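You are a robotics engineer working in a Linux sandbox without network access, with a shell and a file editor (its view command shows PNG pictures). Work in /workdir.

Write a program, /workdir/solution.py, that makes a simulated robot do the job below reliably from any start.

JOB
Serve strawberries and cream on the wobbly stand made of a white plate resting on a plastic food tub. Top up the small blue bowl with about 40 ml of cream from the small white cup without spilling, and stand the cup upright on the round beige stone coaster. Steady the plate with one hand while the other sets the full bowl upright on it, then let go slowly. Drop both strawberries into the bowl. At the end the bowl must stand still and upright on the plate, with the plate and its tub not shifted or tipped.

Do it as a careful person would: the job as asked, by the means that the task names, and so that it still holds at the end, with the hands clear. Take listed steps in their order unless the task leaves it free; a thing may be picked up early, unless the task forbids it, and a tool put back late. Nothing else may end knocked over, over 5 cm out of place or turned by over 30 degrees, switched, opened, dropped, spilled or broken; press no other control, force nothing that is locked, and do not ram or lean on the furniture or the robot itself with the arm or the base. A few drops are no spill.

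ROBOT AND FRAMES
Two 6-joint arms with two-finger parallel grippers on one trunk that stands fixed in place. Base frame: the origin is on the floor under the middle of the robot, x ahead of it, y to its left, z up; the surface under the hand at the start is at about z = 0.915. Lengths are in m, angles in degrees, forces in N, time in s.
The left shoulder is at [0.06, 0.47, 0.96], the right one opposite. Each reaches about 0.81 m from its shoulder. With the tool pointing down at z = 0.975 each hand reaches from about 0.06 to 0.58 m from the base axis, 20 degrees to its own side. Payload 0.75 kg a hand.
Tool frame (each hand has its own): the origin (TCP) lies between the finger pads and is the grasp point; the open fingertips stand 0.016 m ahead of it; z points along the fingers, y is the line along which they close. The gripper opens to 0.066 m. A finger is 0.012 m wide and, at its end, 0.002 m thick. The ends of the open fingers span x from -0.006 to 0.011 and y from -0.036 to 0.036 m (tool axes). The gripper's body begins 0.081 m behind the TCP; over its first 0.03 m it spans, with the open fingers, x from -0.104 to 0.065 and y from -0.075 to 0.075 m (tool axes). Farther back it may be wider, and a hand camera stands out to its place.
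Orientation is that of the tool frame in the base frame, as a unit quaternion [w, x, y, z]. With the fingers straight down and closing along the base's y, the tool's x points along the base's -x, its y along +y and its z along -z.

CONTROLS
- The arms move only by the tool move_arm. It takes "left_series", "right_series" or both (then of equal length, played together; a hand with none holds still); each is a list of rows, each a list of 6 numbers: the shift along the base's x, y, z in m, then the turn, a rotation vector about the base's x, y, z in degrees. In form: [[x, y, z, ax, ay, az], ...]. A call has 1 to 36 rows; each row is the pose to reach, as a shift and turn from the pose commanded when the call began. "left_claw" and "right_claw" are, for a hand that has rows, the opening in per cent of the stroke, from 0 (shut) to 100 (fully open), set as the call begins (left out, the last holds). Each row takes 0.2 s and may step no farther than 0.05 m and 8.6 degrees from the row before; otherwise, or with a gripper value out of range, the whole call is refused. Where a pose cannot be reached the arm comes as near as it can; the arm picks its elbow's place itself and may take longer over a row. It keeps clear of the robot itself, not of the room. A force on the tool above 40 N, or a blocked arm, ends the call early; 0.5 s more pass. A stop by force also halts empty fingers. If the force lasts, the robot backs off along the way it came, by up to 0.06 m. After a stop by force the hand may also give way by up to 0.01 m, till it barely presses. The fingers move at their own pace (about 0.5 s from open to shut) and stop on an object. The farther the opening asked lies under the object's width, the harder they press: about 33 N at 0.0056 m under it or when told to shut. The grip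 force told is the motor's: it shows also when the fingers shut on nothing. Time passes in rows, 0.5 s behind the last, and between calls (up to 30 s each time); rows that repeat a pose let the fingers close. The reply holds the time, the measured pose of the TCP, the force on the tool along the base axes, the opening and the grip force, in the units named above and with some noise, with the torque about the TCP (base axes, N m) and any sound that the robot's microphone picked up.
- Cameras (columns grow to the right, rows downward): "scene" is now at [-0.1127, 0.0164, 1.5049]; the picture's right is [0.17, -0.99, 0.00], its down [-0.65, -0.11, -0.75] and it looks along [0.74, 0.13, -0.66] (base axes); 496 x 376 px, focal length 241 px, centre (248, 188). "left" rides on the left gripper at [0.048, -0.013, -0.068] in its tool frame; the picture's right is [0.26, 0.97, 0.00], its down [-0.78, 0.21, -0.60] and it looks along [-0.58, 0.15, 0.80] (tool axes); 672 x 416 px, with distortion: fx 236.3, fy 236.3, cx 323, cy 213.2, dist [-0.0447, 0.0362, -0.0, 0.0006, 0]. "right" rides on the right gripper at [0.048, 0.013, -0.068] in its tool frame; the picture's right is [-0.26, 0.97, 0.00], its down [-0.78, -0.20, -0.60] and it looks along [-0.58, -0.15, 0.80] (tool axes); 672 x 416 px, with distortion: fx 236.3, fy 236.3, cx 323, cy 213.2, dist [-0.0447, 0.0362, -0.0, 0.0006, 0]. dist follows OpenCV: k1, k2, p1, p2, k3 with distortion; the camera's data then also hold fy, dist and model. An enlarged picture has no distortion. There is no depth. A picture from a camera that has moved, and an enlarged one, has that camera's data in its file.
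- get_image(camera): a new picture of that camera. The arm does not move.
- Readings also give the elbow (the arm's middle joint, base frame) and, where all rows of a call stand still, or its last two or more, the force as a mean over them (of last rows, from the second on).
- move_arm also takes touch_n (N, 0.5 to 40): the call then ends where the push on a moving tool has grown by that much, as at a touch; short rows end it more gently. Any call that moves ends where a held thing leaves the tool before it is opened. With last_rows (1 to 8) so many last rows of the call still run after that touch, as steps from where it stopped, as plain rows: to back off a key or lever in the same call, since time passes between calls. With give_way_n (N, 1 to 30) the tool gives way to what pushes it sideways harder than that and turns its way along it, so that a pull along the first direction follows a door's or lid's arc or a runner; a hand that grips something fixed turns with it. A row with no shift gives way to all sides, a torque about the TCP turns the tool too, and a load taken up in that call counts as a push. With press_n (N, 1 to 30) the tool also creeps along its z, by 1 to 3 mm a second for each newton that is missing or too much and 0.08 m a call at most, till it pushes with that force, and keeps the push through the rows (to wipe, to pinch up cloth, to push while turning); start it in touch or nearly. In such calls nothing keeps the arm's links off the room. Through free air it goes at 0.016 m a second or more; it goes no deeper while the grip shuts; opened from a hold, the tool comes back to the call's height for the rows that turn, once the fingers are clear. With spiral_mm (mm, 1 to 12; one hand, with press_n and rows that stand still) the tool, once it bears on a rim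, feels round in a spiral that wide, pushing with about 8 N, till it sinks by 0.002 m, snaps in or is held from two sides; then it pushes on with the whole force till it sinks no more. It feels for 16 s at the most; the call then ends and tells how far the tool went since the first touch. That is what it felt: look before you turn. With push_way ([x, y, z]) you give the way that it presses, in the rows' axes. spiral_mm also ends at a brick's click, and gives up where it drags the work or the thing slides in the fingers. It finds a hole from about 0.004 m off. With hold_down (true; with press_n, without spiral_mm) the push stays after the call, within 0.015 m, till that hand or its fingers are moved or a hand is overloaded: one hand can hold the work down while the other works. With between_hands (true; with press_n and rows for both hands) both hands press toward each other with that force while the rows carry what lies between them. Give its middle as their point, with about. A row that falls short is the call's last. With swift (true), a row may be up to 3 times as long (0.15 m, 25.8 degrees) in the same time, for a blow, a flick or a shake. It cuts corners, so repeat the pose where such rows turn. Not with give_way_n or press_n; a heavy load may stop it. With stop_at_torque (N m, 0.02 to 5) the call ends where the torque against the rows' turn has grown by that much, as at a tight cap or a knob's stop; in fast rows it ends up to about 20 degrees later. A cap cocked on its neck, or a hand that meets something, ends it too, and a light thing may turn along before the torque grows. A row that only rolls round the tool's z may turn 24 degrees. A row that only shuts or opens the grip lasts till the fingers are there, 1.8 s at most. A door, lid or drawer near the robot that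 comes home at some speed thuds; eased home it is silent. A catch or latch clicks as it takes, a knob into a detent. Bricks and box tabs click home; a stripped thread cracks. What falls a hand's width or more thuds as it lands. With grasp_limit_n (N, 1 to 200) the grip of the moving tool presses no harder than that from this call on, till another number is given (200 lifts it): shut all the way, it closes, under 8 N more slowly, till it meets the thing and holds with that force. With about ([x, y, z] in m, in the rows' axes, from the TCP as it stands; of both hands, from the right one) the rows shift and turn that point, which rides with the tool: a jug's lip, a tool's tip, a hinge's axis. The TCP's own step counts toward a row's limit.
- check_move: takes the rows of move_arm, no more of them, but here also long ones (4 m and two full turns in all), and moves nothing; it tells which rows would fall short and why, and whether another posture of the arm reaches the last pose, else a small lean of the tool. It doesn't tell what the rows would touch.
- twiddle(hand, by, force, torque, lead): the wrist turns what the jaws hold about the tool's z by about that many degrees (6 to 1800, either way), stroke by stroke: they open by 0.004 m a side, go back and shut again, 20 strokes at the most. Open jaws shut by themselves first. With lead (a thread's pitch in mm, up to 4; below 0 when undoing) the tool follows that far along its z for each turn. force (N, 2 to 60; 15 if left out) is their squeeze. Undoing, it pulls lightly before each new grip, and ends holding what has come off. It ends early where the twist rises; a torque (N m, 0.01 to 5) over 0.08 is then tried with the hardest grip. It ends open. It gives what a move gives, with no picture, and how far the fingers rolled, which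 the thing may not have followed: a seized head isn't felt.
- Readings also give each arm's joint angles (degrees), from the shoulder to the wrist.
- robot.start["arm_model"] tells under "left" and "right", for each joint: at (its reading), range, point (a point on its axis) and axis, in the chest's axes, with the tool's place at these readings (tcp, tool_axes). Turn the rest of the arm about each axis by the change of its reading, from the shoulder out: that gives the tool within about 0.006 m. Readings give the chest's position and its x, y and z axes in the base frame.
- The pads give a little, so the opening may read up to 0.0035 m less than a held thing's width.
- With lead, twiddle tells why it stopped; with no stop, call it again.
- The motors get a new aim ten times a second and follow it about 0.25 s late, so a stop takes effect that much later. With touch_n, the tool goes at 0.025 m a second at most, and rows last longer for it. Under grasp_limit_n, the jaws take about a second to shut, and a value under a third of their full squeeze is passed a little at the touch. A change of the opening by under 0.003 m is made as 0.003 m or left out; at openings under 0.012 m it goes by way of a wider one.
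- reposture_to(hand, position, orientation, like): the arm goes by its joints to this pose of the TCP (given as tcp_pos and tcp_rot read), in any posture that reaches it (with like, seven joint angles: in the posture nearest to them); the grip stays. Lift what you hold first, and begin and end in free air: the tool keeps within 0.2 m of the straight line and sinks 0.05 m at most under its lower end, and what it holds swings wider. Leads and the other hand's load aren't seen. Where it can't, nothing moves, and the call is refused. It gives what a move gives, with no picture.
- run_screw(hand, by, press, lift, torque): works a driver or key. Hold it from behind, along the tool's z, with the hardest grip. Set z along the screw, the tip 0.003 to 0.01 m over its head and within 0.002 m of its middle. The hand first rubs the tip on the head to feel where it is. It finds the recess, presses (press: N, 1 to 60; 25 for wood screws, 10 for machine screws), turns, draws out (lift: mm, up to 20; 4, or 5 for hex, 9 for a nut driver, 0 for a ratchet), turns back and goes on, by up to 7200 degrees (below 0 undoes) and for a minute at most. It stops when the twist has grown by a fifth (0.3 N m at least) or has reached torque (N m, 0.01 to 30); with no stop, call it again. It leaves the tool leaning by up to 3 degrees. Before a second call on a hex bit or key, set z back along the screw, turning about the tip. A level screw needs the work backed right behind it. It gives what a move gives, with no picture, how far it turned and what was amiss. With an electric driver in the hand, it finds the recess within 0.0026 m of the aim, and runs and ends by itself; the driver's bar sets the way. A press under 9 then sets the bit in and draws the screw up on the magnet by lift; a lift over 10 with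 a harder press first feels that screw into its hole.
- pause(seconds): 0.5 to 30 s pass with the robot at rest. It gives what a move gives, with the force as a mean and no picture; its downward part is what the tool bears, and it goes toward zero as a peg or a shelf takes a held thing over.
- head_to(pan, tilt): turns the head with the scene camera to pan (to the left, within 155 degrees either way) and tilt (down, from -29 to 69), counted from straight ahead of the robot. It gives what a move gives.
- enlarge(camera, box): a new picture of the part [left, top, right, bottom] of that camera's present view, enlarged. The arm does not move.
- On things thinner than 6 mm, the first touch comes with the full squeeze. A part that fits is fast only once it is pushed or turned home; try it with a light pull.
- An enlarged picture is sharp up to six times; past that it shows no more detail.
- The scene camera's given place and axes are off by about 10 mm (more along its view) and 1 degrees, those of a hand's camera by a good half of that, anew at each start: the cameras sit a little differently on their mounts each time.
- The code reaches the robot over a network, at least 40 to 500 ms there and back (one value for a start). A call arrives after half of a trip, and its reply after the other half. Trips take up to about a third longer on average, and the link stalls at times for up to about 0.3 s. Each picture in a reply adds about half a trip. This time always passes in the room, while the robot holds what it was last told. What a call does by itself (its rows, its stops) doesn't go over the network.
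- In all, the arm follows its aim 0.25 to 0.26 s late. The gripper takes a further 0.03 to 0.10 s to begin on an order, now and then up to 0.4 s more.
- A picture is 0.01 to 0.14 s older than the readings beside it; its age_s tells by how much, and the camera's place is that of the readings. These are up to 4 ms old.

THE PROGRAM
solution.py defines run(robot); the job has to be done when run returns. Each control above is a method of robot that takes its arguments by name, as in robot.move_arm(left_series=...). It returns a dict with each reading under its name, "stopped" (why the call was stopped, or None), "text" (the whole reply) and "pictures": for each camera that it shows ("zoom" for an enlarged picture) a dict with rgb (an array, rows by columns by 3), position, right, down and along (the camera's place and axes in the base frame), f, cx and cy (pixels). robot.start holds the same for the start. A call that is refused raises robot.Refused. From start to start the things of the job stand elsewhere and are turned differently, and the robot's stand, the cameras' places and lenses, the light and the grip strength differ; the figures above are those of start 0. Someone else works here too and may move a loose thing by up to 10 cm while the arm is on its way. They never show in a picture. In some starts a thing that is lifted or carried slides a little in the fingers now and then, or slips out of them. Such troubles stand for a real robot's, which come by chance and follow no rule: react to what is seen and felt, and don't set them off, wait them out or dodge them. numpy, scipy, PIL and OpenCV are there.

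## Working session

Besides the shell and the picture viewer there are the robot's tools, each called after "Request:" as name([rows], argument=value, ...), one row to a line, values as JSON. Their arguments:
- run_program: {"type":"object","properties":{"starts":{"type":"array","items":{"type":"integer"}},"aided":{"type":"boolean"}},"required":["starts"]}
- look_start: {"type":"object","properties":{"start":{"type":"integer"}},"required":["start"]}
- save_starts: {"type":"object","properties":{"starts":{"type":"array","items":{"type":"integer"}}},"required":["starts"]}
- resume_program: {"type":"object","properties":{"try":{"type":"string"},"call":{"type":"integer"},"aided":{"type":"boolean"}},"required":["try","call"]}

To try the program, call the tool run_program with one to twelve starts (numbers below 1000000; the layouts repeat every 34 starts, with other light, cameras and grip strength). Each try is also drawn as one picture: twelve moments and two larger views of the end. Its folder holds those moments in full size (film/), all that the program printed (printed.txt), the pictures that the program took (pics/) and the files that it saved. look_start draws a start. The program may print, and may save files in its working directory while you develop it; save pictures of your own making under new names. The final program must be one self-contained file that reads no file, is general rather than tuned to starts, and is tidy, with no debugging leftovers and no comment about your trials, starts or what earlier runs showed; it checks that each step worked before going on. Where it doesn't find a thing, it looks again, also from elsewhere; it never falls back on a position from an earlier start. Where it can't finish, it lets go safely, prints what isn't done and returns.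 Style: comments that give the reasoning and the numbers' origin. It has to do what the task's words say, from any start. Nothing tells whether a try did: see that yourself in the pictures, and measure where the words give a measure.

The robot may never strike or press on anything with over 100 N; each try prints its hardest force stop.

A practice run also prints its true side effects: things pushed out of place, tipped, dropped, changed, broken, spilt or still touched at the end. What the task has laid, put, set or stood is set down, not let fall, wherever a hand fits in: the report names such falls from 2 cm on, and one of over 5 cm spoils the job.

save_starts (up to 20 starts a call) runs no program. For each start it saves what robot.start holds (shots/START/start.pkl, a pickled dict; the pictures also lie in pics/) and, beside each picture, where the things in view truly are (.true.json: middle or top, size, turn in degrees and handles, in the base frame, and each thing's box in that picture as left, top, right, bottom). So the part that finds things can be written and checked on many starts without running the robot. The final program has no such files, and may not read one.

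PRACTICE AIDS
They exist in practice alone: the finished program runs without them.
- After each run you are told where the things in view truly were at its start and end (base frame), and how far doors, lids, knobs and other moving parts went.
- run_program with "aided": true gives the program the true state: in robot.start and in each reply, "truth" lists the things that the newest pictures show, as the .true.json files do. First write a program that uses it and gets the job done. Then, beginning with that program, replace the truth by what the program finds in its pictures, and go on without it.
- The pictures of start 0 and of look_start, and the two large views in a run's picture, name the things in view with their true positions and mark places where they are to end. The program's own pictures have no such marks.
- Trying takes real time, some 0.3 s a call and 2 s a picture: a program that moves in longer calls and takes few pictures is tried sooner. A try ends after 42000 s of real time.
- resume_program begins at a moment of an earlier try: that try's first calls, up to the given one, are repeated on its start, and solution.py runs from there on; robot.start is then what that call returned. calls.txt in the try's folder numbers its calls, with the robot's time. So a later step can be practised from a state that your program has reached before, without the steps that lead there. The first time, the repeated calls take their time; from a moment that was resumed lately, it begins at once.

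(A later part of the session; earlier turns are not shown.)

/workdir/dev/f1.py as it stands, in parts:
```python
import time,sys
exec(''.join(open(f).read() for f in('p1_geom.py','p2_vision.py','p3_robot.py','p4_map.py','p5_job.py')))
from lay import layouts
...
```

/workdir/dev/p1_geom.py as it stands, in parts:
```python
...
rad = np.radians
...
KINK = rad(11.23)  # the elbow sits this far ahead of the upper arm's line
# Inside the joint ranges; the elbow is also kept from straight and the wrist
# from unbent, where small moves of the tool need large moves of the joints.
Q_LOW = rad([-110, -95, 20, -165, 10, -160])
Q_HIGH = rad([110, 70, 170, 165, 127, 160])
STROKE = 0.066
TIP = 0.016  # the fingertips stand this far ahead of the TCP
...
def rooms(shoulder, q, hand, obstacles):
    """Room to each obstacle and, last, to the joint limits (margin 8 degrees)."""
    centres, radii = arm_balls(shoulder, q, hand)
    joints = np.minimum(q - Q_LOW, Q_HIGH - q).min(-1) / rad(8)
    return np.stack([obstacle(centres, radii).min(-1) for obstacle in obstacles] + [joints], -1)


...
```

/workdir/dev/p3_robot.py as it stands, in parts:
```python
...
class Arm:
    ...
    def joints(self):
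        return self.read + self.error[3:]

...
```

```bash
cd /workdir && grep -v "pick merit\|review_\| error " runs/015_start0/log.txt | sed -n '/serve_bowl/,$p' | cut -c1-200 | head -110
```

```text
[ 140.2 c86] == serve_bowl (real 542)
[ 140.2 c86] == steady_plate (real 542)
[ 140.2 c86] == introduce left (real 542)
[ 140.2 c86] == overlook left plate (real 542)
[ 141.6 c87]     grip l 0.0660 -> 0.066 0.0 tcp [ 198.2  521.  1144.4]
[ 147.9 c88]     travel l to [ 291.6  123.1 1149.3] [-53.  80.] q [-57.   8.  63.   1.  99.  -4.] miss [-0.1 -2.2  0.8] learnt [[0.0, 0.2], [-0.1, 0.0]]
[ 147.9 c89]   f037 calibrate sup 1.00 seen 1.00 score 0.39/0.08 chi 1 d [ 3.9  1.4 -0.3] [ 0.   0.  -0.1]
[ 147.9 c91]       truth lid [ 520. -540. 1001.] tilt 0
[ 147.9 c91]   f039 sight_plate sup 1.00 seen 0.96 score 0.37/0.20 chi 1 d [ 0.9 11.1  0.3] [ 0.5 -0.5 -0.2 -1.6 -0.6 -2.5]
[ 150.0 c92]     grip l 0.0400 -> 0.0399 0.0 tcp [ 291.2  130.1 1155. ]
[ 155.8 c93]     travel l to [ 497.1  159.  1089.7] [-120.   11.] q [-16.  45.  45. -78. 104.   3.] miss [ 0.6 -0.1 -1.1] learnt [[0.0, 0.2], [-0.1, 0.0]]
[ 155.8 c96]       truth lid [410.  10. 973.] tilt 0
[ 155.8 c96]   f042 sight_plate sup 0.89 seen 0.81 score 0.28/0.16 chi 0 d [-2.2  0.2  1.1] [-0.1  0.4  0.1 -0.  -0.3 -1.2]
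[ 159.2 c97]     line l to [ 487.3  142.  1040.9] [-120.   11.] miss [-0.1  1.1 -0.5] [ 0.7 -0.1 -0.2]
[ 159.2 c98]       truth lid [ 520. -540. 1001.] tilt 0
[ 159.2 c98]   f043 sight_plate sup 0.93 seen 0.82 score 0.29/0.29 chi 0 d [-0.1 -0.  -0.1] [-0.1  0.1  0.  -0.1 -0.   0.3]
[ 161.7 c99]     line l to [ 484.9  137.7 1004.9] [-120.   11.] miss [-0.3  0.5 -2.2] [0.2 0.4 0.1]
[ 162.9 c100]     line l to [ 484.9  137.7 1004.9] [-120.   11.] miss [ 0.1 -0.  -1.7] [-0.1  0.1 -0. ]
[ 162.9 c101]   f044 sight_plate sup 0.84 seen 0.76 score 0.24/0.24 chi 0 d [-0.1  0.1  0.1] [-0.   0.   0.   0.1  0.   0. ]
[ 165.4 c102]     line l to [ 476.5  123.3 1001.7] [-120.   11.] miss [ 0.5 -0.4 -3. ] [-0.1  0.5  0.3]
[ 166.6 c103]     line l to [ 476.5  123.3 1001.7] [-120.   11.] miss [ 0.2 -0.4 -0.5] [-0.2  0.2  0.1]
[ 166.6 c104]   f045 sight_plate sup 0.88 seen 0.74 score 0.25/0.25 chi 0 d [ 0.  -0.1 -0.1] [-0.   0.  -0.  -0.1 -0.   0. ]
[ 168.1 c105]     grip l 0.0220 -> 0.0221 0.0 tcp [ 476.8  122.6 1002.9]
[ 170.1 c106]     line l to [462.8  99.4 996.3] [-120.   11.] miss [ 0.6  0.  -0.5] [-0.  -0.1 -0.1]
[ 170.1 c107]   f046 sight_plate sup 0.82 seen 0.51 score 0.16/0.16 chi 0 d [0.  0.1 0.3] [ 0.  -0.1 -0.   0.1 -0.  -0.1]
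[ 172.2 c108]     line l to [462.8  99.4 996.3] [-120.   11.] miss [-0.2 -0.1  0.2] [ 0.2  0.  -0.2]
[ 172.2 c109]   f047 sight_plate sup 0.82 seen 0.51 score 0.16/0.15 chi 1 d [0.1 0.2 0.1] [ 0.1 -0.   0.  -0.  -0.1  0.1]
[ 174.4 c110]     line l to [462.8  99.4 996.3] [-120.   11.] miss [0.4 0.4 1.7] [-0.1  0.1  0. ]
[ 175.6 c111]     line l to [462.8  99.4 996.3] [-120.   11.] miss [-0.4 -0.1 -0.2] [0.1 0.  0. ]
[ 178.6 c112]       truth side plate [411.  10. 990.] tilt 2
[ 178.6 c112]     grip l 0.0000 -> 0.004 12.0 tcp [462.6  99.3 997.1]
[ 178.6 c113]       truth lid [ 485. -600. 1001.] tilt 0
[ 178.6 c113]   f048 sight_plate sup 0.78 seen 0.37 score 0.11/0.00 chi 3 d [ 0.   0.  -0.1] [-0.   0.1  0.   0.5 -0.4  0.3]
[ 178.6 c113] == take_bowl (real 652)
[ 178.6 c113] == approach right bowl     (real 652)
[ 180.7 c114]       truth side plate [411.  11. 990.] tilt 2
[ 180.7 c114]     grip r 0.0240 -> 0.0238 0.1 tcp [ 203.7 -518.2 1140.7]
[ 186.4 c115]       truth side plate [410.  11. 989.] tilt 2
[ 191.6 c116]       truth side plate [410.  11. 989.] tilt 1
[ 191.6 c116]       truth lid [ 520. -540. 1001.] tilt 0
[ 191.6 c116]     travel r to [ 406.9 -172.7 1048.2] [-5. 69.] q [ 48.   9.  84. -17.  75.  35.] miss [-1.3  0.4 -1. ] learnt [[0.3, -0.0], [0.1, -0.1]]
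[ 191.6 c120]   f052 sight_bowl sup 0.94 seen 0.92 score 0.30/0.28 chi 0 d [-0.8  0.  -0.4] [ 0.  -0.   0.  -0.4  0.1  0.5]
[ 194.7 c121]     line r to [ 417.8 -173.6 1020.2] [-5. 69.] miss [ 0.1  0.7 -1.9] [-0.1  0.2 -0.3]
[ 194.7 c122]   f053 sight_bowl sup 0.95 seen 0.88 score 0.27/0.27 chi 0 d [ 0.4  0.  -0.3] [-0.   0.  -0.1  0.   0.1 -0.1]
[ 196.7 c123]     line r to [ 426.9 -174.4  997. ] [-5. 69.] miss [-0.7  0.6  1.5] [0.2 0.1 0.3]
[ 196.7 c124]   f054 sight_bowl sup 0.96 seen 0.85 score 0.25/0.25 chi 0 d [ 0.5  0.3 -0.2] [-0.   0.  -0.1  0.1  0.2  0.1]
[ 199.0 c125]       truth food tub [410.  11. 945.] tilt 0
[ 199.0 c125]     line r to [ 435.9 -175.2  973.7] [-5. 69.] miss [ 0.7 -0.4 -0.5] [0.2 0.1 0.1]
[ 200.8 c126]       truth meal bowl [ 441. -225.  945.] tilt 0
[ 200.8 c126]       truth side plate [410.  11. 988.] tilt 1
[ 200.8 c126]     grip r 0.0000 -> 0.0023 33.2 tcp [ 437.  -176.3  973.4]
[ 200.8 c127]   f055 check_load sup 0.95 seen 0.68 score 0.24/0.24 chi 1 d [ 0.1 -1.3  0.5] [-0.7  0.5  0.2]
[ 200.8 c127]     load 0.0023 [ 22.9 -33.2  59. ] foot [ 446.7 -216.8  914.4] axis [ 0.1 -0. ]
[ 203.1 c128]       truth meal bowl [ 439. -225.  948.] tilt 1
[ 203.1 c128]     line r to [ 437.  -176.3  981.4] [-5. 69.] miss [-1.5 -0.2 -5.7] [-0.3  0.7  0.2]
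[ 204.9 c129]       truth meal bowl [ 440. -225.  951.] tilt 1
[ 204.9 c129]     line r to [ 437.  -176.3  981.4] [-5. 69.] miss [-0.   0.1 -1.9] [-0.1  0.3 -0.3]
[ 204.9 c130]       truth meal bowl [ 440. -225.  952.] tilt 1
[ 204.9 c130]   f056 check_load sup 0.97 seen 0.68 score 0.25/0.25 chi 1 d [ 0.2 -1.4  0.3] [-0.4  0.4  0.1]
[ 204.9 c130]     load 0.0023 [ 22.9 -33.2  59. ] foot [ 446.2 -216.9  920.7] axis [0.4 0. ]
[ 206.3 c131]       truth meal bowl [ 441. -225.  953.] tilt 1
[ 206.3 c131]     line r to [ 437.  -176.3  983.4] [-5. 69.] miss [ 0.4  0.6 -2.3] [-0.1  0.2 -0.1]
[ 210.8 c132]       truth meal bowl [ 441. -224. 1059.] tilt 1
[ 210.8 c132]       truth side plate [410.  11. 988.] tilt 0
[ 210.8 c132]     line r to [ 437.  -176.3 1087.9] [-5. 69.] miss [-0.2 -0.4 -0.5] [ 0.2 -0.2 -0.3]
[ 210.8 c133]   f057 check_load sup 0.96 seen 0.68 score 0.23/0.22 chi 1 d [ 0.2 -1.4  0.2] [-0.5  0.5  0.1]
[ 210.8 c133]     load 0.0023 [ 22.9 -33.2  59. ] foot [ 446.5 -216.9 1028.8] axis [-0.1 -0.2]
[ 210.8 c133] == set_down right plate    (real 771)
[ 216.5 c134]       truth meal bowl [ 412. -137. 1103.] tilt 1
[ 221.6 c135]       truth meal bowl [ 410.   14. 1053.] tilt 1
[ 221.6 c135]     travel r to [ 375.4   36.9 1087.9] [48. 69.] q [ 60.  45.  16.  -4.  97. -10.] miss [-0.3  1.  -6.1] learnt [[-0.2, -1.1], [0.4, -0.4]]
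[ 221.6 c136]       truth meal bowl [ 410.   15. 1052.] tilt 1
[ 221.6 c137]       truth meal bowl [ 410.   15. 1051.] tilt 1
[ 221.6 c137]   f059 check_load sup 0.97 seen 0.68 score 0.21/0.21 chi 1 d [ 0.2 -1.3  0.1] [-0.4  0.3  0.1]
[ 221.6 c137]     load 0.0023 [ 22.9 -33.2  59. ] foot [ 414.3   20.6 1020.8] axis [0.1 0.3]
[ 221.6 c138]   f060 sight_plate sup 0.97 seen 0.33 score 0.12/0.00 chi 0 d [-0.4 -4.1 -1.3] [ 0.3 -0.2 -0.4  0.3 -0.3 -0.2]
[ 224.1 c139]       truth meal bowl [ 411.   12. 1031.] tilt 2
[ 224.1 c139]     line r to [ 375.4   36.9 1064.9] [48. 69.] miss [-1.4 -1.  -1.3] [-0.7  0.1 -0.1]
[ 225.6 c140]       truth meal bowl [ 411.   13. 1026.] tilt 2
[ 225.6 c140] STOPPED stopped in row 3 (right hand): the force on the tool passed its limit at 40 N (the readings are from after the stop); the commanded pose is now the measured one
[ 226.4 c141]       truth meal bowl [ 411.   13. 1031.] tilt 2
[ 226.4 c141] TROUBLE in line the right arm stopped: stopped in row 3 (right hand): the force on the tool passed its limit at 40 N (the readings are from after the stop); the commanded pose is now the
[ 226.4 c141] == take_stock (real 829)
[ 226.4 c142]   f061 check_load sup 0.97 seen 0.67 score 0.24/0.24 chi 1 d [ 0.3 -1.4  0.4] [-0.2  0.3  0. ]
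[ 226.4 c142]     load 0.0023 [ 22.9 -33.2  59. ] foot [ 412.2   19.  1004.4] axis [0.4 0.3]
[ 228.3 c143]       truth meal bowl [ 411.   11. 1054.] tilt 1
[ 228.3 c143]     line r to [ 375.1   37.9 1081.9] [48. 69.] miss [-1.7 -4.   4.1] [ 0.4 -0.4 -0.3]
[ 228.3 c143] == stand_aside right plate  (real 837)
[ 234.9 c144]       truth meal bowl [ 503. -148. 1112.] tilt 1
[ 234.9 c144]       truth side plate [411.  11. 988.] tilt 0
[ 234.9 c144]     travel r to [ 473.4 -116.1 1146. ] [33. 68.] q [ 43.  32.  29.  -4.  99. -13.] miss [ 0.   1.2 -3.3] learnt [[-0.0, -0.6], [0.0, -0.3]]
[ 234.9 c145]   f062 locate_plate sup 0.86 seen 0.96 score 0.32/0.32 chi 0 d [0.8 1.1 0.1] 
[ 234.9 c145]     located plate True [413.6  21.  978. ] vs truth [ 2.6 10. ]
[ 234.9 c146]   f063 locate_coast sup 0.96 seen 0.78 score 0.26/0.26 chi 0 d [ 0.5 -0.   0.6] 
[ 234.9 c146]     located coaster True [ 576.8 -108.7  915. ] vs truth [ 6.8 11.3]
[ 234.9 c147]   f064 locate_cup sup 0.98 seen 1.00 score 0.37/0.09 chi 4 d [ 0.3 -0.1  3.8] 
[ 234.9 c147]     located cup True [ 577.3 -108.2  922. ] vs truth [ 4.3 11.8]
[ 234.9 c148]   f065 locate_straw sup 0.92 seen 1.00 score 0.35/0.35 chi 0 d [-0.   0.2 -0.9] 
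[ 234.9 c148]     located strawberry True [372.1 383.  915. ] vs truth [ 2.1 13. ]
[ 234.9 c149]   f066 locate_straw sup 0.95 seen 1.00 score 0.37/0.36 chi 0 d [ 0.  -0.1 -1.1] 
[ 234.9 c149]     located strawberry True [404.1 262.  915. ] vs truth [ 4.1 12. ]
[ 234.9 c149] == serve_bowl (real 868)
[ 234.9 c149] == take_bowl (real 868)
[ 234.9 c149] == set_down right plate    (real 868)
[ 243.1 c150]       truth meal bowl [ 414.   11. 1054.] tilt 2
[ 243.1 c150]     travel r to [ 372.5   22.3 1087.9] [70. 69.] q [ 56.  39.  27.   5.  93. -33.] miss [ 0.8 -1.8 -0.9] learnt [[0.1, -1.2], [0.3, -0.6]]
[ 243.1 c152]       truth meal bowl [ 414.   12. 1054.] tilt 2
[ 243.1 c152]   f068 check_load sup 0.92 seen 0.68 score 0.19/0.19 chi 1 d [ 0.2 -1.5  0.1] [-0.5  0.7  0.2]
[ 243.1 c152]     load 0.0023 [ 22.9 -33.2  59. ] foot [ 416.    18.1 1027.7] axis [0.3 0.3]
[ 243.1 c153]   f069 sight_plate sup 0.88 seen 0.33 score 0.11/0.09 chi 0 d [0.3 1.5 0.8] [ 0.1 -0.   0.  -0.5  0.2 -0.2]
```

```bash
cd /workdir && cat dev/lay.py dev/f3.py; ls runs/015_start0 | head -20; ls runs/015_start0/pics | head -5; tail -30 runs/015_start0/calls.txt | cut -c1-250; nproc; free -g
```

```text
import os,json,pickle,numpy as np
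def layouts():
    out={}
    for s in sorted(int(x) for x in os.listdir('/workdir/shots')):
        th={}
        for c in('scene','left','right'):
            f=f'/workdir/shots/{s}/pics/000_{c}.true.json'
            if os.path.exists(f):
                for t in json.load(open(f))['things']: th[t['name']]=np.array(t['centre'])
        out[s]=th
    return out
if __name__=='__main__':
    for s,th in layouts().items():
        P=th['side plate']; st=pickle.load(open(f'/workdir/shots/{s}/start.pkl','rb'))
        f=lambda n:(np.round((th[n]-P)[:2]*1000).astype(int) if n in th else None)
        print(s,P[:2],'bowl',f('meal bowl'),'cup',f('toothpick cup'),'R',np.round(st['right_tcp_pos'][:2],2),'L',np.round(st['left_tcp_pos'][:2],2))
    st=pickle.load(open(f'/workdir/shots/0/start.pkl','rb')); print([ (j['range']) for j in st['arm_model']['right']['joints']] if 'joints' in st['arm_model']['right'] else st['arm_model']['right']); print(st.keys()); print(st['pictures']['right'].keys(), st['pictures']['right']['position'], st['pictures']['right']['along'])
from f1 import *
for s,th in layouts().items():
    j=fake(th); R=j.right; sc=j.scene; o=f'{s:2d} P{th["side plate"][:2]*100} B{(sc.bowl.foot-sc.plate.foot)[:2]*100}'
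    for p in (39,50):
        lv=aim(0,rad(p)).T; ld=Load(sc.cup,lv@(-UP*CUP_GRIP),lv); o+=f' | p{p}'
        for tws in ([0],[-15,15,-30,30],[-45,45,-60,60],[-75,75,-90,90]):
            tw=rad(tws); poses=pouring_pose(ld,sc.bowl,AZIMUTHS[:,None,None],tw[:,None],np.linspace(0,rad(77),5))
            m=rate(R,poses,R.hand(.06),sc.obstacles(R)); a,k=np.unravel_index(m.argmax(),m.shape)
            o+=f' {D(AZIMUTHS[a])},{tws[k]} '+worst(R,(poses[0][a,k],poses[1][a,k]),R.hand(.06),sc.obstacles(R))
    print(o)
calls.txt
f001_seek_plate.jpg
f002_seek_coast.jpg
f003_seek_bowl.jpg
f004_seek_cup.jpg
f005_seek_straw.jpg
f006_seek_straw.jpg
f007_find_television.jpg
f008_cream_in_bowl.jpg
f009_cream_in_cup.jpg
f010_calibrate.jpg
f011_review_plate.jpg
f012_sight_plate.jpg
f013_review_coast.jpg
f014_review_bowl.jpg
f015_review_cup.jpg
f016_sight_cup.jpg
f017_sight_cup.jpg
f018_sight_cup.jpg
f019_sight_cup.jpg
000_left.json
000_left.png
000_right.json
000_right.png
000_scene.json
161 253.9 s move_arm
162 254.7 s reposture_to
163 254.9 s enlarge
164 257.1 s move_arm
165 257.9 s reposture_to
166 258.0 s enlarge
167 260.4 s move_arm
168 261.2 s reposture_to
169 262.6 s move_arm
170 264.0 s move_arm
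171 265.4 s move_arm
172 271.0 s move_arm
173 274.2 s move_arm
174 281.5 s move_arm
175 283.7 s move_arm
176 288.9 s move_arm
177 294.1 s move_arm
178 294.2 s enlarge
179 296.9 s move_arm
180 297.0 s enlarge
181 298.5 s move_arm
182 300.1 s move_arm
183 301.5 s move_arm
184 303.1 s move_arm
185 304.5 s move_arm
186 305.9 s move_arm
187 307.3 s move_arm
188 311.1 s move_arm
189 313.5 s move_arm
190 321.3 s move_arm
2
               total        used        free      shared  buff/cache   available
Mem:               3           0           3           0           0           3
Swap:              0           0           0
```

```bash
cd /workdir && grep -v "pick merit\|review_\| error \|locate\|check_load\|truth lid" runs/015_start0/log.txt | sed -n '/c153/,$p' | cut -c1-170 | grep -v "TROUBLE" | head -90; cat runs/015_start0/printed.txt | cut -c1-200
```

```text
[ 243.1 c153]   f069 sight_plate sup 0.88 seen 0.33 score 0.11/0.09 chi 0 d [0.3 1.5 0.8] [ 0.1 -0.   0.  -0.5  0.2 -0.2]
[ 246.1 c154]       truth meal bowl [ 413.   13. 1029.] tilt 3
[ 246.1 c154] STOPPED stopped in row 5 (right hand): the force on the tool passed its limit at 40 N (the readings are from after the stop); the commanded pose is now the 
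[ 246.9 c155]       truth meal bowl [ 413.   13. 1032.] tilt 3
[ 246.9 c155] == take_stock (real 911)
[ 246.9 c156]     load 0.0023 [ 22.9 -33.2  59. ] foot [ 415.3   20.2 1006.2] axis [0.7 1.3]
[ 248.9 c157]       truth meal bowl [ 414.   13. 1054.] tilt 2
[ 248.9 c157]     line r to [ 373.3   20.5 1087.1] [70. 69.] miss [0.1 1.3 0. ] [-0.1  0.   0.2]
[ 248.9 c157] == stand_aside right plate  (real 920)
[ 250.8 c158]       truth meal bowl [ 415.    8. 1051.] tilt 3
[ 250.8 c158] STOPPED stopped in row 4 (right hand): the force on the tool passed its limit at 40 N (the readings are from after the stop); the commanded pose is now the 
[ 251.6 c159]       truth meal bowl [ 416.    9. 1052.] tilt 2
[ 251.6 c159] == take_stock (real 931)
[ 251.6 c160]     load 0.0023 [ 22.9 -33.2  59. ] foot [ 418.    15.4 1025.9] axis [0.7 0.8]
[ 251.6 c160] == stand_aside right plate  (real 932)
[ 253.9 c161]       truth meal bowl [ 416.    2. 1051.] tilt 3
[ 253.9 c161] STOPPED stopped in row 5 (right hand): the force on the tool passed its limit at 40 N (the readings are from after the stop); the commanded pose is now the 
[ 254.7 c162]       truth meal bowl [ 417.    3. 1052.] tilt 3
[ 254.7 c162] == take_stock (real 944)
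[ 254.7 c163]     load 0.0023 [ 22.9 -33.2  59. ] foot [ 419.7    9.5 1025.8] axis [0.8 1.2]
[ 254.7 c163] == stand_aside right plate  (real 945)
[ 257.1 c164]       truth meal bowl [ 418.   -5. 1053.] tilt 4
[ 257.1 c164] STOPPED stopped in row 5 (right hand): the force on the tool passed its limit at 40 N (the readings are from after the stop); the commanded pose is now the 
[ 257.9 c165]       truth meal bowl [ 418.   -5. 1059.] tilt 3
[ 257.9 c165] == take_stock (real 958)
[ 257.9 c166]     load 0.0023 [ 22.6 -32.1  58.9] foot [ 418.8    1.4 1033.4] axis [1.1 2.9]
[ 257.9 c166] == stand_aside right plate  (real 959)
[ 260.4 c167]       truth meal bowl [ 417.  -16. 1062.] tilt 4
[ 260.4 c167] STOPPED stopped in row 6 (right hand): the force on the tool passed its limit at 40 N (the readings are from after the stop); the commanded pose is now the 
[ 261.2 c168]       truth meal bowl [ 418.  -15. 1062.] tilt 4
[ 261.2 c168] == give_up (real 973)
[ 261.2 c168] == release_plate (real 973)
[ 262.6 c169]     grip l 0.0080 -> 0.0083 0.0 tcp [463.4 100.4 995.4]
[ 264.0 c170]     grip l 0.0120 -> 0.0122 0.0 tcp [463.4 100.6 995.4]
[ 265.4 c171]     grip l 0.0220 -> 0.0221 0.1 tcp [463.5 100.6 995.5]
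[ 271.0 c172]       truth meal bowl [ 419.  -16. 1062.] tilt 4
[ 271.0 c172]     line l to [ 484.9  137.7 1004.9] [-120.   11.] miss [-0.6  0.2 -1.3] [-0.1 -0.5 -0.2]
[ 274.2 c173]     line l to [ 484.3  137.9 1073.6] [-120.   11.] miss [ 1.4  0.7 -1.5] [ 0.   0.3 -0. ]
[ 274.2 c173] == tuck left (real 1018)
[ 281.5 c174]     travel l to [ 196.9  531.8 1144.6] [21. 90.] q [ 20. -37. 107.  -0. 111.   0.] miss [-1.  -1.5 -1.6] learnt [[-0.4, 0.3], [-0.3, -0.2]]
[ 281.5 c174] == set_down right     (real 1043)
[ 283.7 c175]       truth meal bowl [ 420.  -13. 1057.] tilt 2
[ 283.7 c175]     line r to [ 379.2   -3.8 1096.4] [70. 67.] miss [ 1.6  1.  -5.9] [-0.7  0.3  0.1]
[ 288.9 c176]       truth meal bowl [ 388. -150. 1133.] tilt 2
[ 294.1 c177]       truth meal bowl [ 409. -151. 1001.] tilt 1
[ 294.1 c177]     travel r to [ 381.8 -115.1 1033.5] [34. 67.] q [51.  8. 88. -7. 63. -1.] miss [ 0.3 -1.3  0.9] learnt [[-0.8, -0.4], [-0.4, 0.1]]
[ 294.1 c178]     load 0.0023 [ 22.6 -32.1  58.9] foot [ 414.9 -140.8  975.2] axis [ 0.  -0.1]
[ 296.9 c179]       truth meal bowl [ 408. -151.  962.] tilt 1
[ 296.9 c179]     line r to [ 381.8 -115.1  995.5] [34. 67.] miss [-0.4 -0.4 -0.4] [ 0.1  0.  -0.1]
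[ 296.9 c180]     load 0.0023 [ 22.6 -32.1  58.9] foot [ 414.3 -140.1  935.4] axis [ 0.2 -0.1]
[ 298.5 c181]       truth meal bowl [ 409. -151.  949.] tilt 1
[ 298.5 c181]     line r to [ 381.8 -115.1  981.5] [34. 67.] miss [-0.1  0.2  0.5] [ 0.2 -0.1 -0.2]
[ 300.1 c182]       truth meal bowl [ 408. -151.  946.] tilt 1
[ 300.1 c182]     line r to [ 381.8 -115.1  977.5] [34. 67.] miss [-0.3  0.2  1.2] [ 0.2 -0.1  0.1]
[ 301.5 c183]       truth meal bowl [ 409. -150.  946.] tilt 1
[ 301.5 c183]     line r to [ 381.8 -115.1  975.5] [34. 67.] miss [-0.2  0.7  2.5] [ 0.3 -0.2  0.1]
[ 303.1 c184]       truth meal bowl [ 409. -150.  945.] tilt 0
[ 303.1 c184]     line r to [ 381.8 -115.1  973.5] [34. 67.] miss [0.1 1.2 3.7] [ 0.4 -0.4  0.2]
[ 304.5 c185]     grip r 0.0063 -> 0.0069 0.0 tcp [ 382.2 -113.7  977.5]
[ 305.9 c186]     grip r 0.0103 -> 0.0096 0.0 tcp [ 382.7 -113.4  978. ]
[ 307.3 c187]     grip r 0.0240 -> 0.0238 0.0 tcp [ 382.9 -113.1  978.5]
[ 311.1 c188]     line r to [ 374.7 -118.9 1001.4] [35. 66.] miss [2.  2.2 7.7] [ 0.9 -1.   0.2]
[ 313.5 c189]     line r to [ 359.2 -129.8 1041.5] [35. 67.] miss [1.1 1.2 8.4] [ 1.3 -0.7  0.1]
[ 313.5 c189] == tuck right (real 1157)
[ 321.3 c190]     travel r to [ 204.6 -520.  1141.3] [-21.  90.] q [-20. -37. 106.  -0. 111.  -1.] miss [-0.6 -0.7  0. ] learnt [[-0.1, -0.3], [0.1, -0.1]]
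[ 321.3 c190] real time 1184 cpu 32
Poured 41 ml of cream.
Trouble: the right arm stopped: stopped in row 3 (right hand): the force on the tool passed its limit at 40 N (the readings are from after the stop); the commanded pose is now the measured one.
Trouble: the right arm stopped: stopped in row 5 (right hand): the force on the tool passed its limit at 40 N (the readings are from after the stop); the commanded pose is now the measured one.
Trouble: the right arm stopped: stopped in row 4 (right hand): the force on the tool passed its limit at 40 N (the readings are from after the stop); the commanded pose is now the measured one.
Trouble: the right arm stopped: stopped in row 5 (right hand): the force on the tool passed its limit at 40 N (the readings are from after the stop); the commanded pose is now the measured one.
Trouble: the right arm stopped: stopped in row 5 (right hand): the force on the tool passed its limit at 40 N (the readings are from after the stop); the commanded pose is now the measured one.
Trouble: the right arm stopped: stopped in row 6 (right hand): the force on the tool passed its limit at 40 N (the readings are from after the stop); the commanded pose is now the measured one.
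Not done: setting the bowl on the plate, dropping the strawberries in, checking the result.
```

```bash
cd /workdir && grep -v "pick merit\|review_\| error \|locate\|check_load\|truth lid" runs/015_start10/log.txt | sed -n '/set_down right plate/,$p' | cut -c1-170 | head -120
```

```text
[ 267.3 c145] == set_down right plate    (real 926)
[ 274.6 c146]       truth meal bowl [ 461.  -41. 1058.] tilt 1
[ 274.6 c146]     travel r to [ 497.3  -74.2 1087.5] [51. 59.] q [42. 27. 53.  5. 70.  6.] miss [ 0.4  0.8 -2.1] learnt [[-0.2, -0.2], [-0.2, -0.3]]
[ 274.6 c148]     load 0.0056 [30.6 33.6 55.3] foot [ 473.   -39.5 1027.6] axis [-0.1  0.2]
[ 274.6 c149]       truth meal bowl [ 462.  -41. 1059.] tilt 1
[ 274.6 c149]   f060 sight_plate sup 1.00 seen 0.26 score 0.10/0.00 chi 0 d [ 0.5  0.9 -0.3] [-0.3 -0.5 -0.   0.   0.4  0.3]
[ 279.2 c150]       truth meal bowl [ 460.  -40. 1030.] tilt 0
[ 279.2 c150]     line r to [ 497.3  -74.2 1064.5] [51. 59.] miss [-0.2  0.2 -3.1] [-0.3  0.2 -0.2]
[ 280.6 c151]       truth meal bowl [ 458.  -39. 1033.] tilt 0
[ 280.6 c151]     line r to [ 497.3  -74.2 1064.5] [51. 59.] miss [-1.1  1.3 -0.2] [0.  0.1 0.4]
[ 280.6 c152]     load 0.0056 [30.6 33.6 55.3] foot [ 471.   -39.4 1006.8] axis [-0.  0.]
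[ 280.6 c153]   f062 sight_plate sup 0.80 seen 0.26 score 0.08/0.08 chi 0 d [-0.1 -0.2  0.1] [ 0. -0. -0.  0. -0. -0.]
[ 284.4 c154]       truth meal bowl [ 460.  -40. 1021.] tilt 0
[ 284.4 c154]     line r to [ 497.3  -74.2 1050.5] [51. 59.] miss [-0.4  0.5  2.9] [ 0.1 -0.3  0.2]
[ 285.9 c155]       truth meal bowl [ 460.  -40. 1018.] tilt 0
[ 285.9 c155]       truth side plate [461. -39. 988.] tilt 0
[ 285.9 c155]     line r to [ 497.3  -74.2 1050.5] [51. 59.] miss [-0.3  0.4 -0.1] [ 0.1 -0.1 -0.1]
[ 287.8 c156]       truth meal bowl [ 460.  -40. 1014.] tilt 0
[ 287.8 c156]     line r to [ 497.3  -74.2 1046.5] [51. 59.] miss [ 0.3  0.4 -0.4] [ 0.  -0.1 -0.1]
[ 289.2 c157]       truth meal bowl [ 460.  -39. 1013.] tilt 0
[ 289.2 c157]     line r to [ 497.3  -74.2 1044.5] [51. 59.] miss [0.7 0.6 1.1] [ 0.1 -0.   0.2]
[ 290.9 c158]       truth meal bowl [ 460.  -40. 1013.] tilt 0
[ 290.9 c158]     line r to [ 497.3  -74.2 1042.5] [51. 59.] miss [0.3 0.1 3. ] [ 0.1 -0.2 -0.2]
[ 292.7 c159]       truth meal bowl [ 461.  -40. 1014.] tilt 1
[ 292.7 c159]       truth side plate [460. -39. 988.] tilt 0
[ 292.7 c159]     line r to [ 497.3  -74.2 1040.5] [51. 59.] miss [0.6 0.  5.2] [ 0.7 -0.5 -0.3]
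[ 294.4 c160]       truth meal bowl [ 461.  -39. 1013.] tilt 0
[ 294.4 c160]     grip r 0.0096 -> 0.0078 0.1 tcp [ 497.7  -74.3 1045.7]
[ 296.2 c161]     grip r 0.0136 -> 0.0141 0.1 tcp [ 497.6  -74.2 1046.3]
[ 298.1 c162]     grip r 0.0240 -> 0.0241 0.0 tcp [ 497.8  -74.2 1046.8]
[ 302.1 c163]       truth side plate [461. -39. 988.] tilt 0
[ 302.1 c163]     line r to [ 489.4  -84.4 1068. ] [51. 58.] miss [0.4 0.  5.1] [ 0.5 -0.7 -0.1]
[ 304.9 c164]     line r to [ 474.5 -102.8 1105.1] [51. 58.] miss [-0.9  0.6  7.2] [ 0.7 -0.6 -0. ]
[ 304.9 c164] == tuck right (real 1078)
[ 312.6 c165]     travel r to [ 214.1 -526.3 1143.1] [-21.  90.] q [-21. -37. 106.   0. 111.  -0.] miss [ 0.6 -1.1  1.1] learnt [[0.0, 0.1], [-0.2, -0.0]]
[ 312.6 c165] == release_plate (real 1106)
[ 314.3 c166]       truth side plate [460. -39. 988.] tilt 0
[ 314.3 c166]     grip l 0.0081 -> 0.0089 0.1 tcp [513.4  44.1 995.5]
[ 315.9 c167]     grip l 0.0121 -> 0.0118 0.0 tcp [514.   43.8 997.4]
[ 317.6 c168]     grip l 0.0220 -> 0.0218 0.1 tcp [514.   43.8 997.8]
[ 323.6 c169]     line l to [ 528.8   85.9 1004.9] [-112.   11.] miss [ 1.1  0.2 -3.7] [0.2 0.2 0.1]
[ 327.1 c170]     line l to [ 529.9   86.1 1071.2] [-112.   11.] miss [-0.2  1.2 -0. ] [-0.2  0.3 -0.1]
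[ 327.1 c171] == add_berries (real 1145)
[ 327.1 c171] == take_berry strawberry (real 1145)
[ 327.1 c171] == introduce left (real 1145)
[ 327.1 c171] == approach left strawberry     (real 1145)
[ 329.2 c172]     grip l 0.0520 -> 0.0522 0.0 tcp [ 529.8   87.4 1071.7]
[ 335.7 c173]     travel l to [ 410.1  334.9 1022.3] [-23.  70.] q [-22. -10. 111.  -1.  59.   1.] miss [ 0.1 -1.8  2.3] learnt [[-0.1, -0.1], [-0.1, -0.2]]
[ 335.7 c176]   f066 sight_straw sup 1.00 seen 1.00 score 0.35/0.35 chi 0 d [-3.5  0.5 -0.4] [ 0.2 -0.1 -0.1 -0.1 -1.1 -0.3]
[ 340.6 c177]     line l to [424.3 329.  980. ] [-23.  70.] miss [0.6 0.6 0.7] [-0.1 -0.2 -0.1]
[ 340.6 c178]   f067 sight_straw sup 1.00 seen 1.00 score 0.35/0.35 chi 1 d [ 0.6  0.8 -1.7] [ 0.   0.1 -0.1 -0.1 -0.3 -0.3]
[ 342.7 c179]     line l to [424.3 329.  980. ] [-23.  70.] miss [-0.2  0.3 -1.1] [0.1 0.4 0.2]
[ 342.7 c180]   f068 sight_straw sup 1.00 seen 1.00 score 0.35/0.35 chi 0 d [-0.5  0.1 -0.4] [ 0.   0.   0.  -0.1 -0.2 -0.1]
[ 346.0 c181]     line l to [438.5 323.1 937.7] [-23.  70.] miss [ 0.1 -1.9  1.5] [-0.5 -0.1 -0.2]
[ 347.5 c182]     line l to [438.5 323.1 937.7] [-23.  70.] miss [ 0.5 -0.1 -0.3] [-0.2  0.1 -0.1]
[ 351.4 c183]       truth hulled strawberry [421. 322. 933.] tilt 0
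[ 351.4 c183]     grip l 0.0000 -> 0.0296 3.3 tcp [439.3 324.3 937.5]
[ 355.8 c184]       truth hulled strawberry [ 392.  333. 1019.] tilt 0
[ 355.8 c184]     line l to [ 410.1  334.9 1022.3] [-23.  70.] miss [0.6 0.5 1.4] [ 0.  -0.1  0.3]
[ 355.8 c184]     load 0.0296 [ 8.4 -1.5 20.9] foot [ 409.5  334.4 1001.2] axis [-0.1  0.1]
[ 355.8 c184] == drop_berry (real 1224)
[ 360.8 c185]       truth hulled strawberry [ 429.  169. 1116.] tilt 12
[ 365.2 c186]       truth hulled strawberry [ 455.  -37. 1099.] tilt 20
[ 365.2 c186]     travel l to [ 473.8  -38.  1109.9] [-53.  50.] q [-51.  47.  15.  -1.  78.   1.] miss [-0.2  0.8 -2.3] learnt [[0.1, -0.3], [0.5, -0.2]]
[ 365.2 c187]   f069 sight_bowl sup 0.95 seen 0.46 score 0.17/0.03 chi 1 d [ 3.1 -3.8  2.5] [-0.2  0.1  0.3 -0.3  1.2  0.5]
[ 368.1 c188]       truth hulled strawberry [ 457.  -34. 1073.] tilt 21
[ 368.1 c188]     line l to [ 473.8  -38.  1079.9] [-53.  50.] miss [ 0.2  0.  -1.8] [0.5 0.4 0.2]
[ 368.1 c189]   f070 sight_bowl sup 0.98 seen 0.47 score 0.17/0.17 chi 0 d [ 1.3 -2.1  0.3] [ 0.1 -0.  -0.2 -0.   0.6 -0.1]
[ 370.8 c190]       truth hulled strawberry [ 457.  -33. 1051.] tilt 22
[ 370.8 c190]     line l to [ 473.8  -38.  1054.9] [-53.  50.] miss [-0.   0.8  1.6] [-0.2  0.  -0. ]
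[ 370.8 c190]     load 0.0296 [ 8.4 -1.5 20.9] foot [ 476.8  -43.7 1035. ] axis [-11.8  15.8]
[ 372.3 c191]       truth hulled strawberry [ 463.  -48. 1013.] tilt 71
[ 372.3 c191]     grip l 0.0450 -> 0.0455 0.0 tcp [ 473.9  -37.  1055.5]
[ 375.3 c192]       truth hulled strawberry [ 461.  -50. 1013.] tilt 72
[ 375.3 c192]     line l to [ 473.8  -38.  1109.9] [-53.  50.] miss [-0.3 -0.4 -2.6] [ 0.1  0.3 -0.3]
[ 375.3 c193] == take_berry strawberry (real 1288)
[ 375.3 c193] == introduce left (real 1288)
[ 375.3 c193] == approach left strawberry     (real 1289)
[ 377.7 c194]     grip l 0.0520 -> 0.0525 0.1 tcp [ 474.   -38.3 1107.7]
[ 383.5 c195]     travel l to [ 442.   217.2 1022.3] [-30.  70.] q [-34.   4.  95.   2.  61.  -5.] miss [-0.2  0.6 -0.1] learnt [[0.1, -0.7], [0.5, -0.3]]
[ 383.5 c197]   f072 sight_straw sup 1.00 seen 1.00 score 0.38/0.15 chi 1 d [-2.6  2.4  1.3] [ 0.2 -0.2  0.   0.7 -0.5 -0.6]
[ 387.6 c198]     line l to [455.3 209.5 980. ] [-30.  70.] miss [-1.2 -0.1 -4.2] [ 0.3  0.3 -0. ]
[ 389.1 c199]     line l to [455.3 209.5 980. ] [-30.  70.] miss [ 0.3 -0.8  4. ] [ 0.1 -0.   0.1]
[ 390.5 c200]     line l to [455.3 209.5 980. ] [-30.  70.] miss [-0.  -1.1  0.6] [-0.3 -0.2  0. ]
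[ 390.5 c201]   f073 sight_straw sup 1.00 seen 1.00 score 0.37/0.37 chi 1 d [ 0.4  0.8 -1. ] [ 0.1  0.2 -0.  -0.2 -0.4  0.2]
[ 392.6 c202]     line l to [455.3 209.5 980. ] [-30.  70.] miss [1.1 0.7 0.5] [ 0.3 -0.2 -0.1]
[ 392.6 c203]   f074 sight_straw sup 1.00 seen 1.00 score 0.37/0.37 chi 0 d [-0.6  0.2 -0.1] [ 0.  -0.   0.1 -0.1 -0.2 -0. ]
[ 396.1 c204]     line l to [468.6 201.8 937.7] [-30.  70.] miss [-0.1 -0.5 -0.8] [ 0.1  0.1 -0. ]
[ 399.9 c205]     grip l 0.0000 -> 0.03 3.2 tcp [467.7 201.2 936.9]
[ 404.2 c206]       truth hulled strawberry [ 424.  215. 1018.] tilt 0
[ 404.2 c206]     line l to [ 442.   217.2 1022.3] [-30.  70.] miss [ 0.6 -0.9 -0.6] [0.2 0.2 0.1]
[ 404.2 c206]     load 0.03 [ 7.4  1.  20.7] foot [443.1 217.2 999.7] axis [-0.2 -0.1]
[ 404.2 c206] == drop_berry (real 1364)
[ 411.7 c207]       truth hulled strawberry [ 456.  -38. 1103.] tilt 20
[ 411.7 c207]     travel l to [ 473.8  -38.  1109.9] [-53.  50.] q [-51.  45.  20.  -1.  76.   2.] miss [ 2.7  0.5 -0.6] learnt [[-0.6, 0.8], [-0.5, 0.2]]
[ 411.7 c208]   f075 sight_bowl sup 1.00 seen 0.48 score 0.18/0.06 chi 1 d [ 1.3 -2.1  1.4] [-0.3  0.1  0.1 -0.4  0.7  0.5]
[ 414.7 c209]       truth hulled strawberry [ 456.  -35. 1081.] tilt 22
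[ 414.7 c209]     line l to [ 473.8  -38.  1079.9] [-53.  50.] miss [-1.6 -0.2  5.7] [-0.4 -0.5 -0. ]
[ 416.2 c210]       truth hulled strawberry [ 456.  -35. 1076.] tilt 22
[ 416.2 c210]     line l to [ 473.8  -38.  1079.9] [-53.  50.] miss [-1.7 -0.3  1. ] [-0.1 -0.1 -0.1]
[ 416.2 c211]   f076 sight_bowl sup 0.97 seen 0.48 score 0.17/0.17 chi 0 d [ 1.  -1.5  0.2] [ 0.  -0.  -0.1  0.   0.4 -0.1]
[ 419.0 c212]       truth hulled strawberry [ 457.  -34. 1050.] tilt 22
[ 419.0 c212]     line l to [ 473.8  -38.  1054.9] [-53.  50.] miss [ 0.2  0.9 -0.7] [-0.   0.1  0.2]
[ 419.0 c212]     load 0.03 [ 7.4  1.  20.7] foot [ 479.5  -42.6 1033.6] axis [-12.3  15.7]
[ 420.6 c213]       truth hulled strawberry [ 455.  -55. 1016.] tilt 84
[ 420.6 c213]       truth hulled strawberry [ 455.  -22. 1017.] tilt 67
[ 420.6 c213]     grip l 0.0450 -> 0.0448 0.1 tcp [ 474.1  -37.4 1052.4]
[ 423.9 c214]       truth hulled strawberry [ 455.  -55. 1016.] tilt 81
[ 423.9 c214]       truth hulled strawberry [ 455.  -23. 1017.] tilt 69
[ 423.9 c214]     line l to [ 473.8  -38.  1109.9] [-53.  50.] miss [-1.8 -0.  -3.3] [ 0.3  0.5 -0. ]
[ 423.9 c215] == tuck left (real 1426)
[ 435.4 c217]     travel l to [ 206.7  515.8 1147. ] [21. 90.] q [ 21. -37. 106.  -0. 111.   1.] miss [ 0.8  1.3 -0.7] learnt [[-0.1, 0.1], [0.0, -0.2]]
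[ 435.4 c217] == inspect (real 1453)
[ 435.4 c220] == stand_cup (real 1457)
[ 435.4 c220] == tuck right (real 1457)
[ 435.4 c220] == serve_bowl (real 1457)
[ 435.4 c220] == tuck right (real 1457)
[ 435.4 c220] == release_plate (real 1457)
[ 435.4 c220] == tuck left (real 1457)
[ 435.4 c220] real time 1457 cpu 36
```

```bash
cd /workdir/dev && python3 - <<'E'
import re
s=open('p1_geom.py').read()
s=s.replace('''# Inside the joint ranges; the elbow is also kept from straight and the wrist
# from unbent, where small moves of the tool need large moves of the joints.
Q_LOW = rad([-110, -95, 20, -165, 10, -160])
Q_HIGH = rad([110, 70, 170, 165, 127, 160])
''','''# Inside the joint ranges. The wrist is also kept from unbent, where small turns
# of the tool need large ones of the joints, and the elbow from straight, where
# its short lever makes the joints' friction read as a force that stops the arm.
Q_LOW = rad([-110, -95, 30, -165, 10, -160])
Q_HIGH = rad([110, 70, 170, 165, 127, 160])
Q_MARGIN = rad([8, 8, 14, 8, 8, 8])
''')
s=s.replace('''"""Room to each obstacle and, last, to the joint limits (margin 8 degrees)."""''','''"""Room to each obstacle and, last, to the joint limits."""''')
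s=s.replace("joints = np.minimum(q - Q_LOW, Q_HIGH - q).min(-1) / rad(8)","joints = (np.minimum(q - Q_LOW, Q_HIGH - q) / Q_MARGIN).min(-1)")
open('p1_geom.py','w').write(s)
E
python3 lay.py | head -31 | cut -c1-110; python3 f1.py 2>&1 | cut -c1-260
```

```text
0 [0.41 0.01] bowl [  30 -236] cup [ 187 -248] R [ 0.26 -0.14] L [0.27 0.11]
2 [ 0.41 -0.04] bowl [  19 -185] cup [ 175 -314] R [ 0.22 -0.69] L [0.3  0.47]
3 [0.41 0.01] bowl [  14 -166] cup [ 151 -256] R [ 0.25 -0.66] L [0.26 0.12]
4 [ 0.51 -0.09] bowl [ -11 -202] cup [ 150 -312] R [ 0.21 -0.7 ] L [0.3  0.47]
5 [ 0.51 -0.09] bowl [  37 -190] cup [ 208 -304] R [ 0.21 -0.69] L [0.3  0.47]
6 [ 0.51 -0.19] bowl [ -59 -145] cup [  94 -230] R [ 0.3 -0.3] L [0.3  0.47]
7 [ 0.51 -0.09] bowl [ -68 -220] cup [ 141 -253] R [ 0.29 -0.21] L [0.3  0.47]
8 [ 0.41 -0.09] bowl [  25 -175] cup [ 179 -317] R [ 0.27 -0.23] L [0.3  0.47]
9 [ 0.51 -0.09] bowl [ -90 -206] cup [  90 -250] R [ 0.28 -0.21] L [0.3  0.47]
10 [ 0.46 -0.04] bowl [ -82 -133] cup [ 210 -277] R [ 0.23 -0.68] L [0.3  0.47]
11 [ 0.51 -0.09] bowl [ -68 -166] cup [ 153 -274] R [ 0.21 -0.7 ] L [0.3  0.47]
12 [0.41 0.01] bowl [  -9 -134] cup [ 179 -262] R [ 0.25 -0.66] L [0.3  0.47]
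13 [ 0.51 -0.09] bowl [ -91 -231] cup [ 101 -243] R [ 0.3  -0.19] L [0.3  0.47]
14 [ 0.41 -0.04] bowl [   5 -238] cup [ 188 -260] R [ 0.21 -0.69] L [0.3  0.47]
15 [0.41 0.01] bowl [ -99 -212] cup [ 195 -239] R [ 0.24 -0.67] L [0.27 0.11]
16 [0.41 0.01] bowl [-108 -130] cup [ 171 -231] R [ 0.26 -0.13] L [0.3  0.47]
17 [ 0.51 -0.09] bowl [   4 -162] cup [ 118 -236] R [ 0.21 -0.69] L [0.3  0.47]
18 [ 0.41 -0.09] bowl [  -8 -205] cup [ 165 -289] R [ 0.29 -0.21] L [0.3  0.47]
19 [0.41 0.01] bowl [ -41 -144] cup [ 183 -273] R [ 0.25 -0.66] L [0.3  0.47]
22 [ 0.51 -0.09] bowl [ -68 -157] cup [ 103 -246] R [ 0.3  -0.19] L [0.3  0.47]
23 [ 0.41 -0.09] bowl [  22 -225] cup [ 158 -296] R [ 0.27 -0.23] L [0.3  0.47]
25 [ 0.41 -0.09] bowl [-113  -90] cup [ 187 -343] R [ 0.21 -0.7 ] L [0.3  0.47]
26 [ 0.46 -0.04] bowl [ -34 -203] cup [ 205 -246] R [ 0.22 -0.68] L [0.3  0.47]
28 [ 0.51 -0.09] bowl [ -88 -212] cup [ 172 -249] R [ 0.2 -0.7] L [0.3  0.47]
29 [0.41 0.01] bowl [   4 -159] cup [ 160 -297] R [ 0.25 -0.66] L [0.27 0.11]
30 [0.41 0.01] bowl [  16 -232] cup [ 149 -342] R [ 0.24 -0.68] L [0.3  0.47]
31 [0.41 0.01] bowl [ -64 -216] cup [ 170 -231] R [ 0.31 -0.18] L [0.3  0.47]
32 [0.41 0.01] bowl [ -29 -135] cup [ 159 -298] R [ 0.23 -0.64] L [0.3  0.47]
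33 [ 0.41 -0.04] bowl [   3 -140] cup [ 198 -333] R [ 0.29 -0.2 ] L [0.3  0.47]
34 [0.41 0.01] bowl [  30 -236] cup [ 187 -248] R [ 0.29 -0.2 ] L [0.27 0.11]
35 [0.41 0.01] bowl [-105 -152] cup [ 178 -295] R [ 0.25 -0.66] L [0.26 0.12]
0 ['37', '53', '63', '68', '74', '82']
0.001 ['39', '55', '65', '70', '76', '84']
0.002 ['41', '57', '67', '72', '78', '84']
0.003 ['43', '59', '69', '74', '81', '84']
 0 cup -22/39 tv:1.0 pour 7,-10,16 tv:0.6 put 22,0 tv:1.3 | plate -120/11 counter:1.7 | bowl 7 -5/59 s-1 tv:1.5 put 60 joints:2.1 2.4s
 2 cup -60/42 tv:0.9 pour 7,0,0 tv:1.3 put 7,1 plate:1.1 | plate -112/11 counter:1.7 | bowl 45 32/59 s-1 bowl:1.5 put 60 arm:2.2 2.5s
 3 cup -53/42 cup:1.2 pour -7,0,0 tv:1.0 put -7,6 plate:0.9 | plate -120/11 counter:1.7 | bowl 53 40/59 s-1 bowl:1.5 put 60 joints:2.1 1.7s
 4 cup -60/39 joints:1.1 pour -15,0,8 tv:1.2 put 22,1 bowl:1.4 | plate -68/11 counter:1.7 | bowl 38 25/59 s-1 bowl:1.5 put 75 arm:1.6 1.8s
Traceback (most recent call last):
  File "/workdir/dev/f1.py", line 23, in <module>
    w=POURS[j.pick(j.rate_pours(ld,j.steepest()))]; spots,costs=around(sc.coaster.top,.011); k,a=j.pick(j.rate_places(R,ld,spots,STROKE,sc.coaster)-costs[:,None])
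            ~~~~~~^^^^^^^^^^^^^^^^^^^^^^^^^^^^^^^
  File "<string>", line 1281, in pick
Trouble: there is no room for the hand
```

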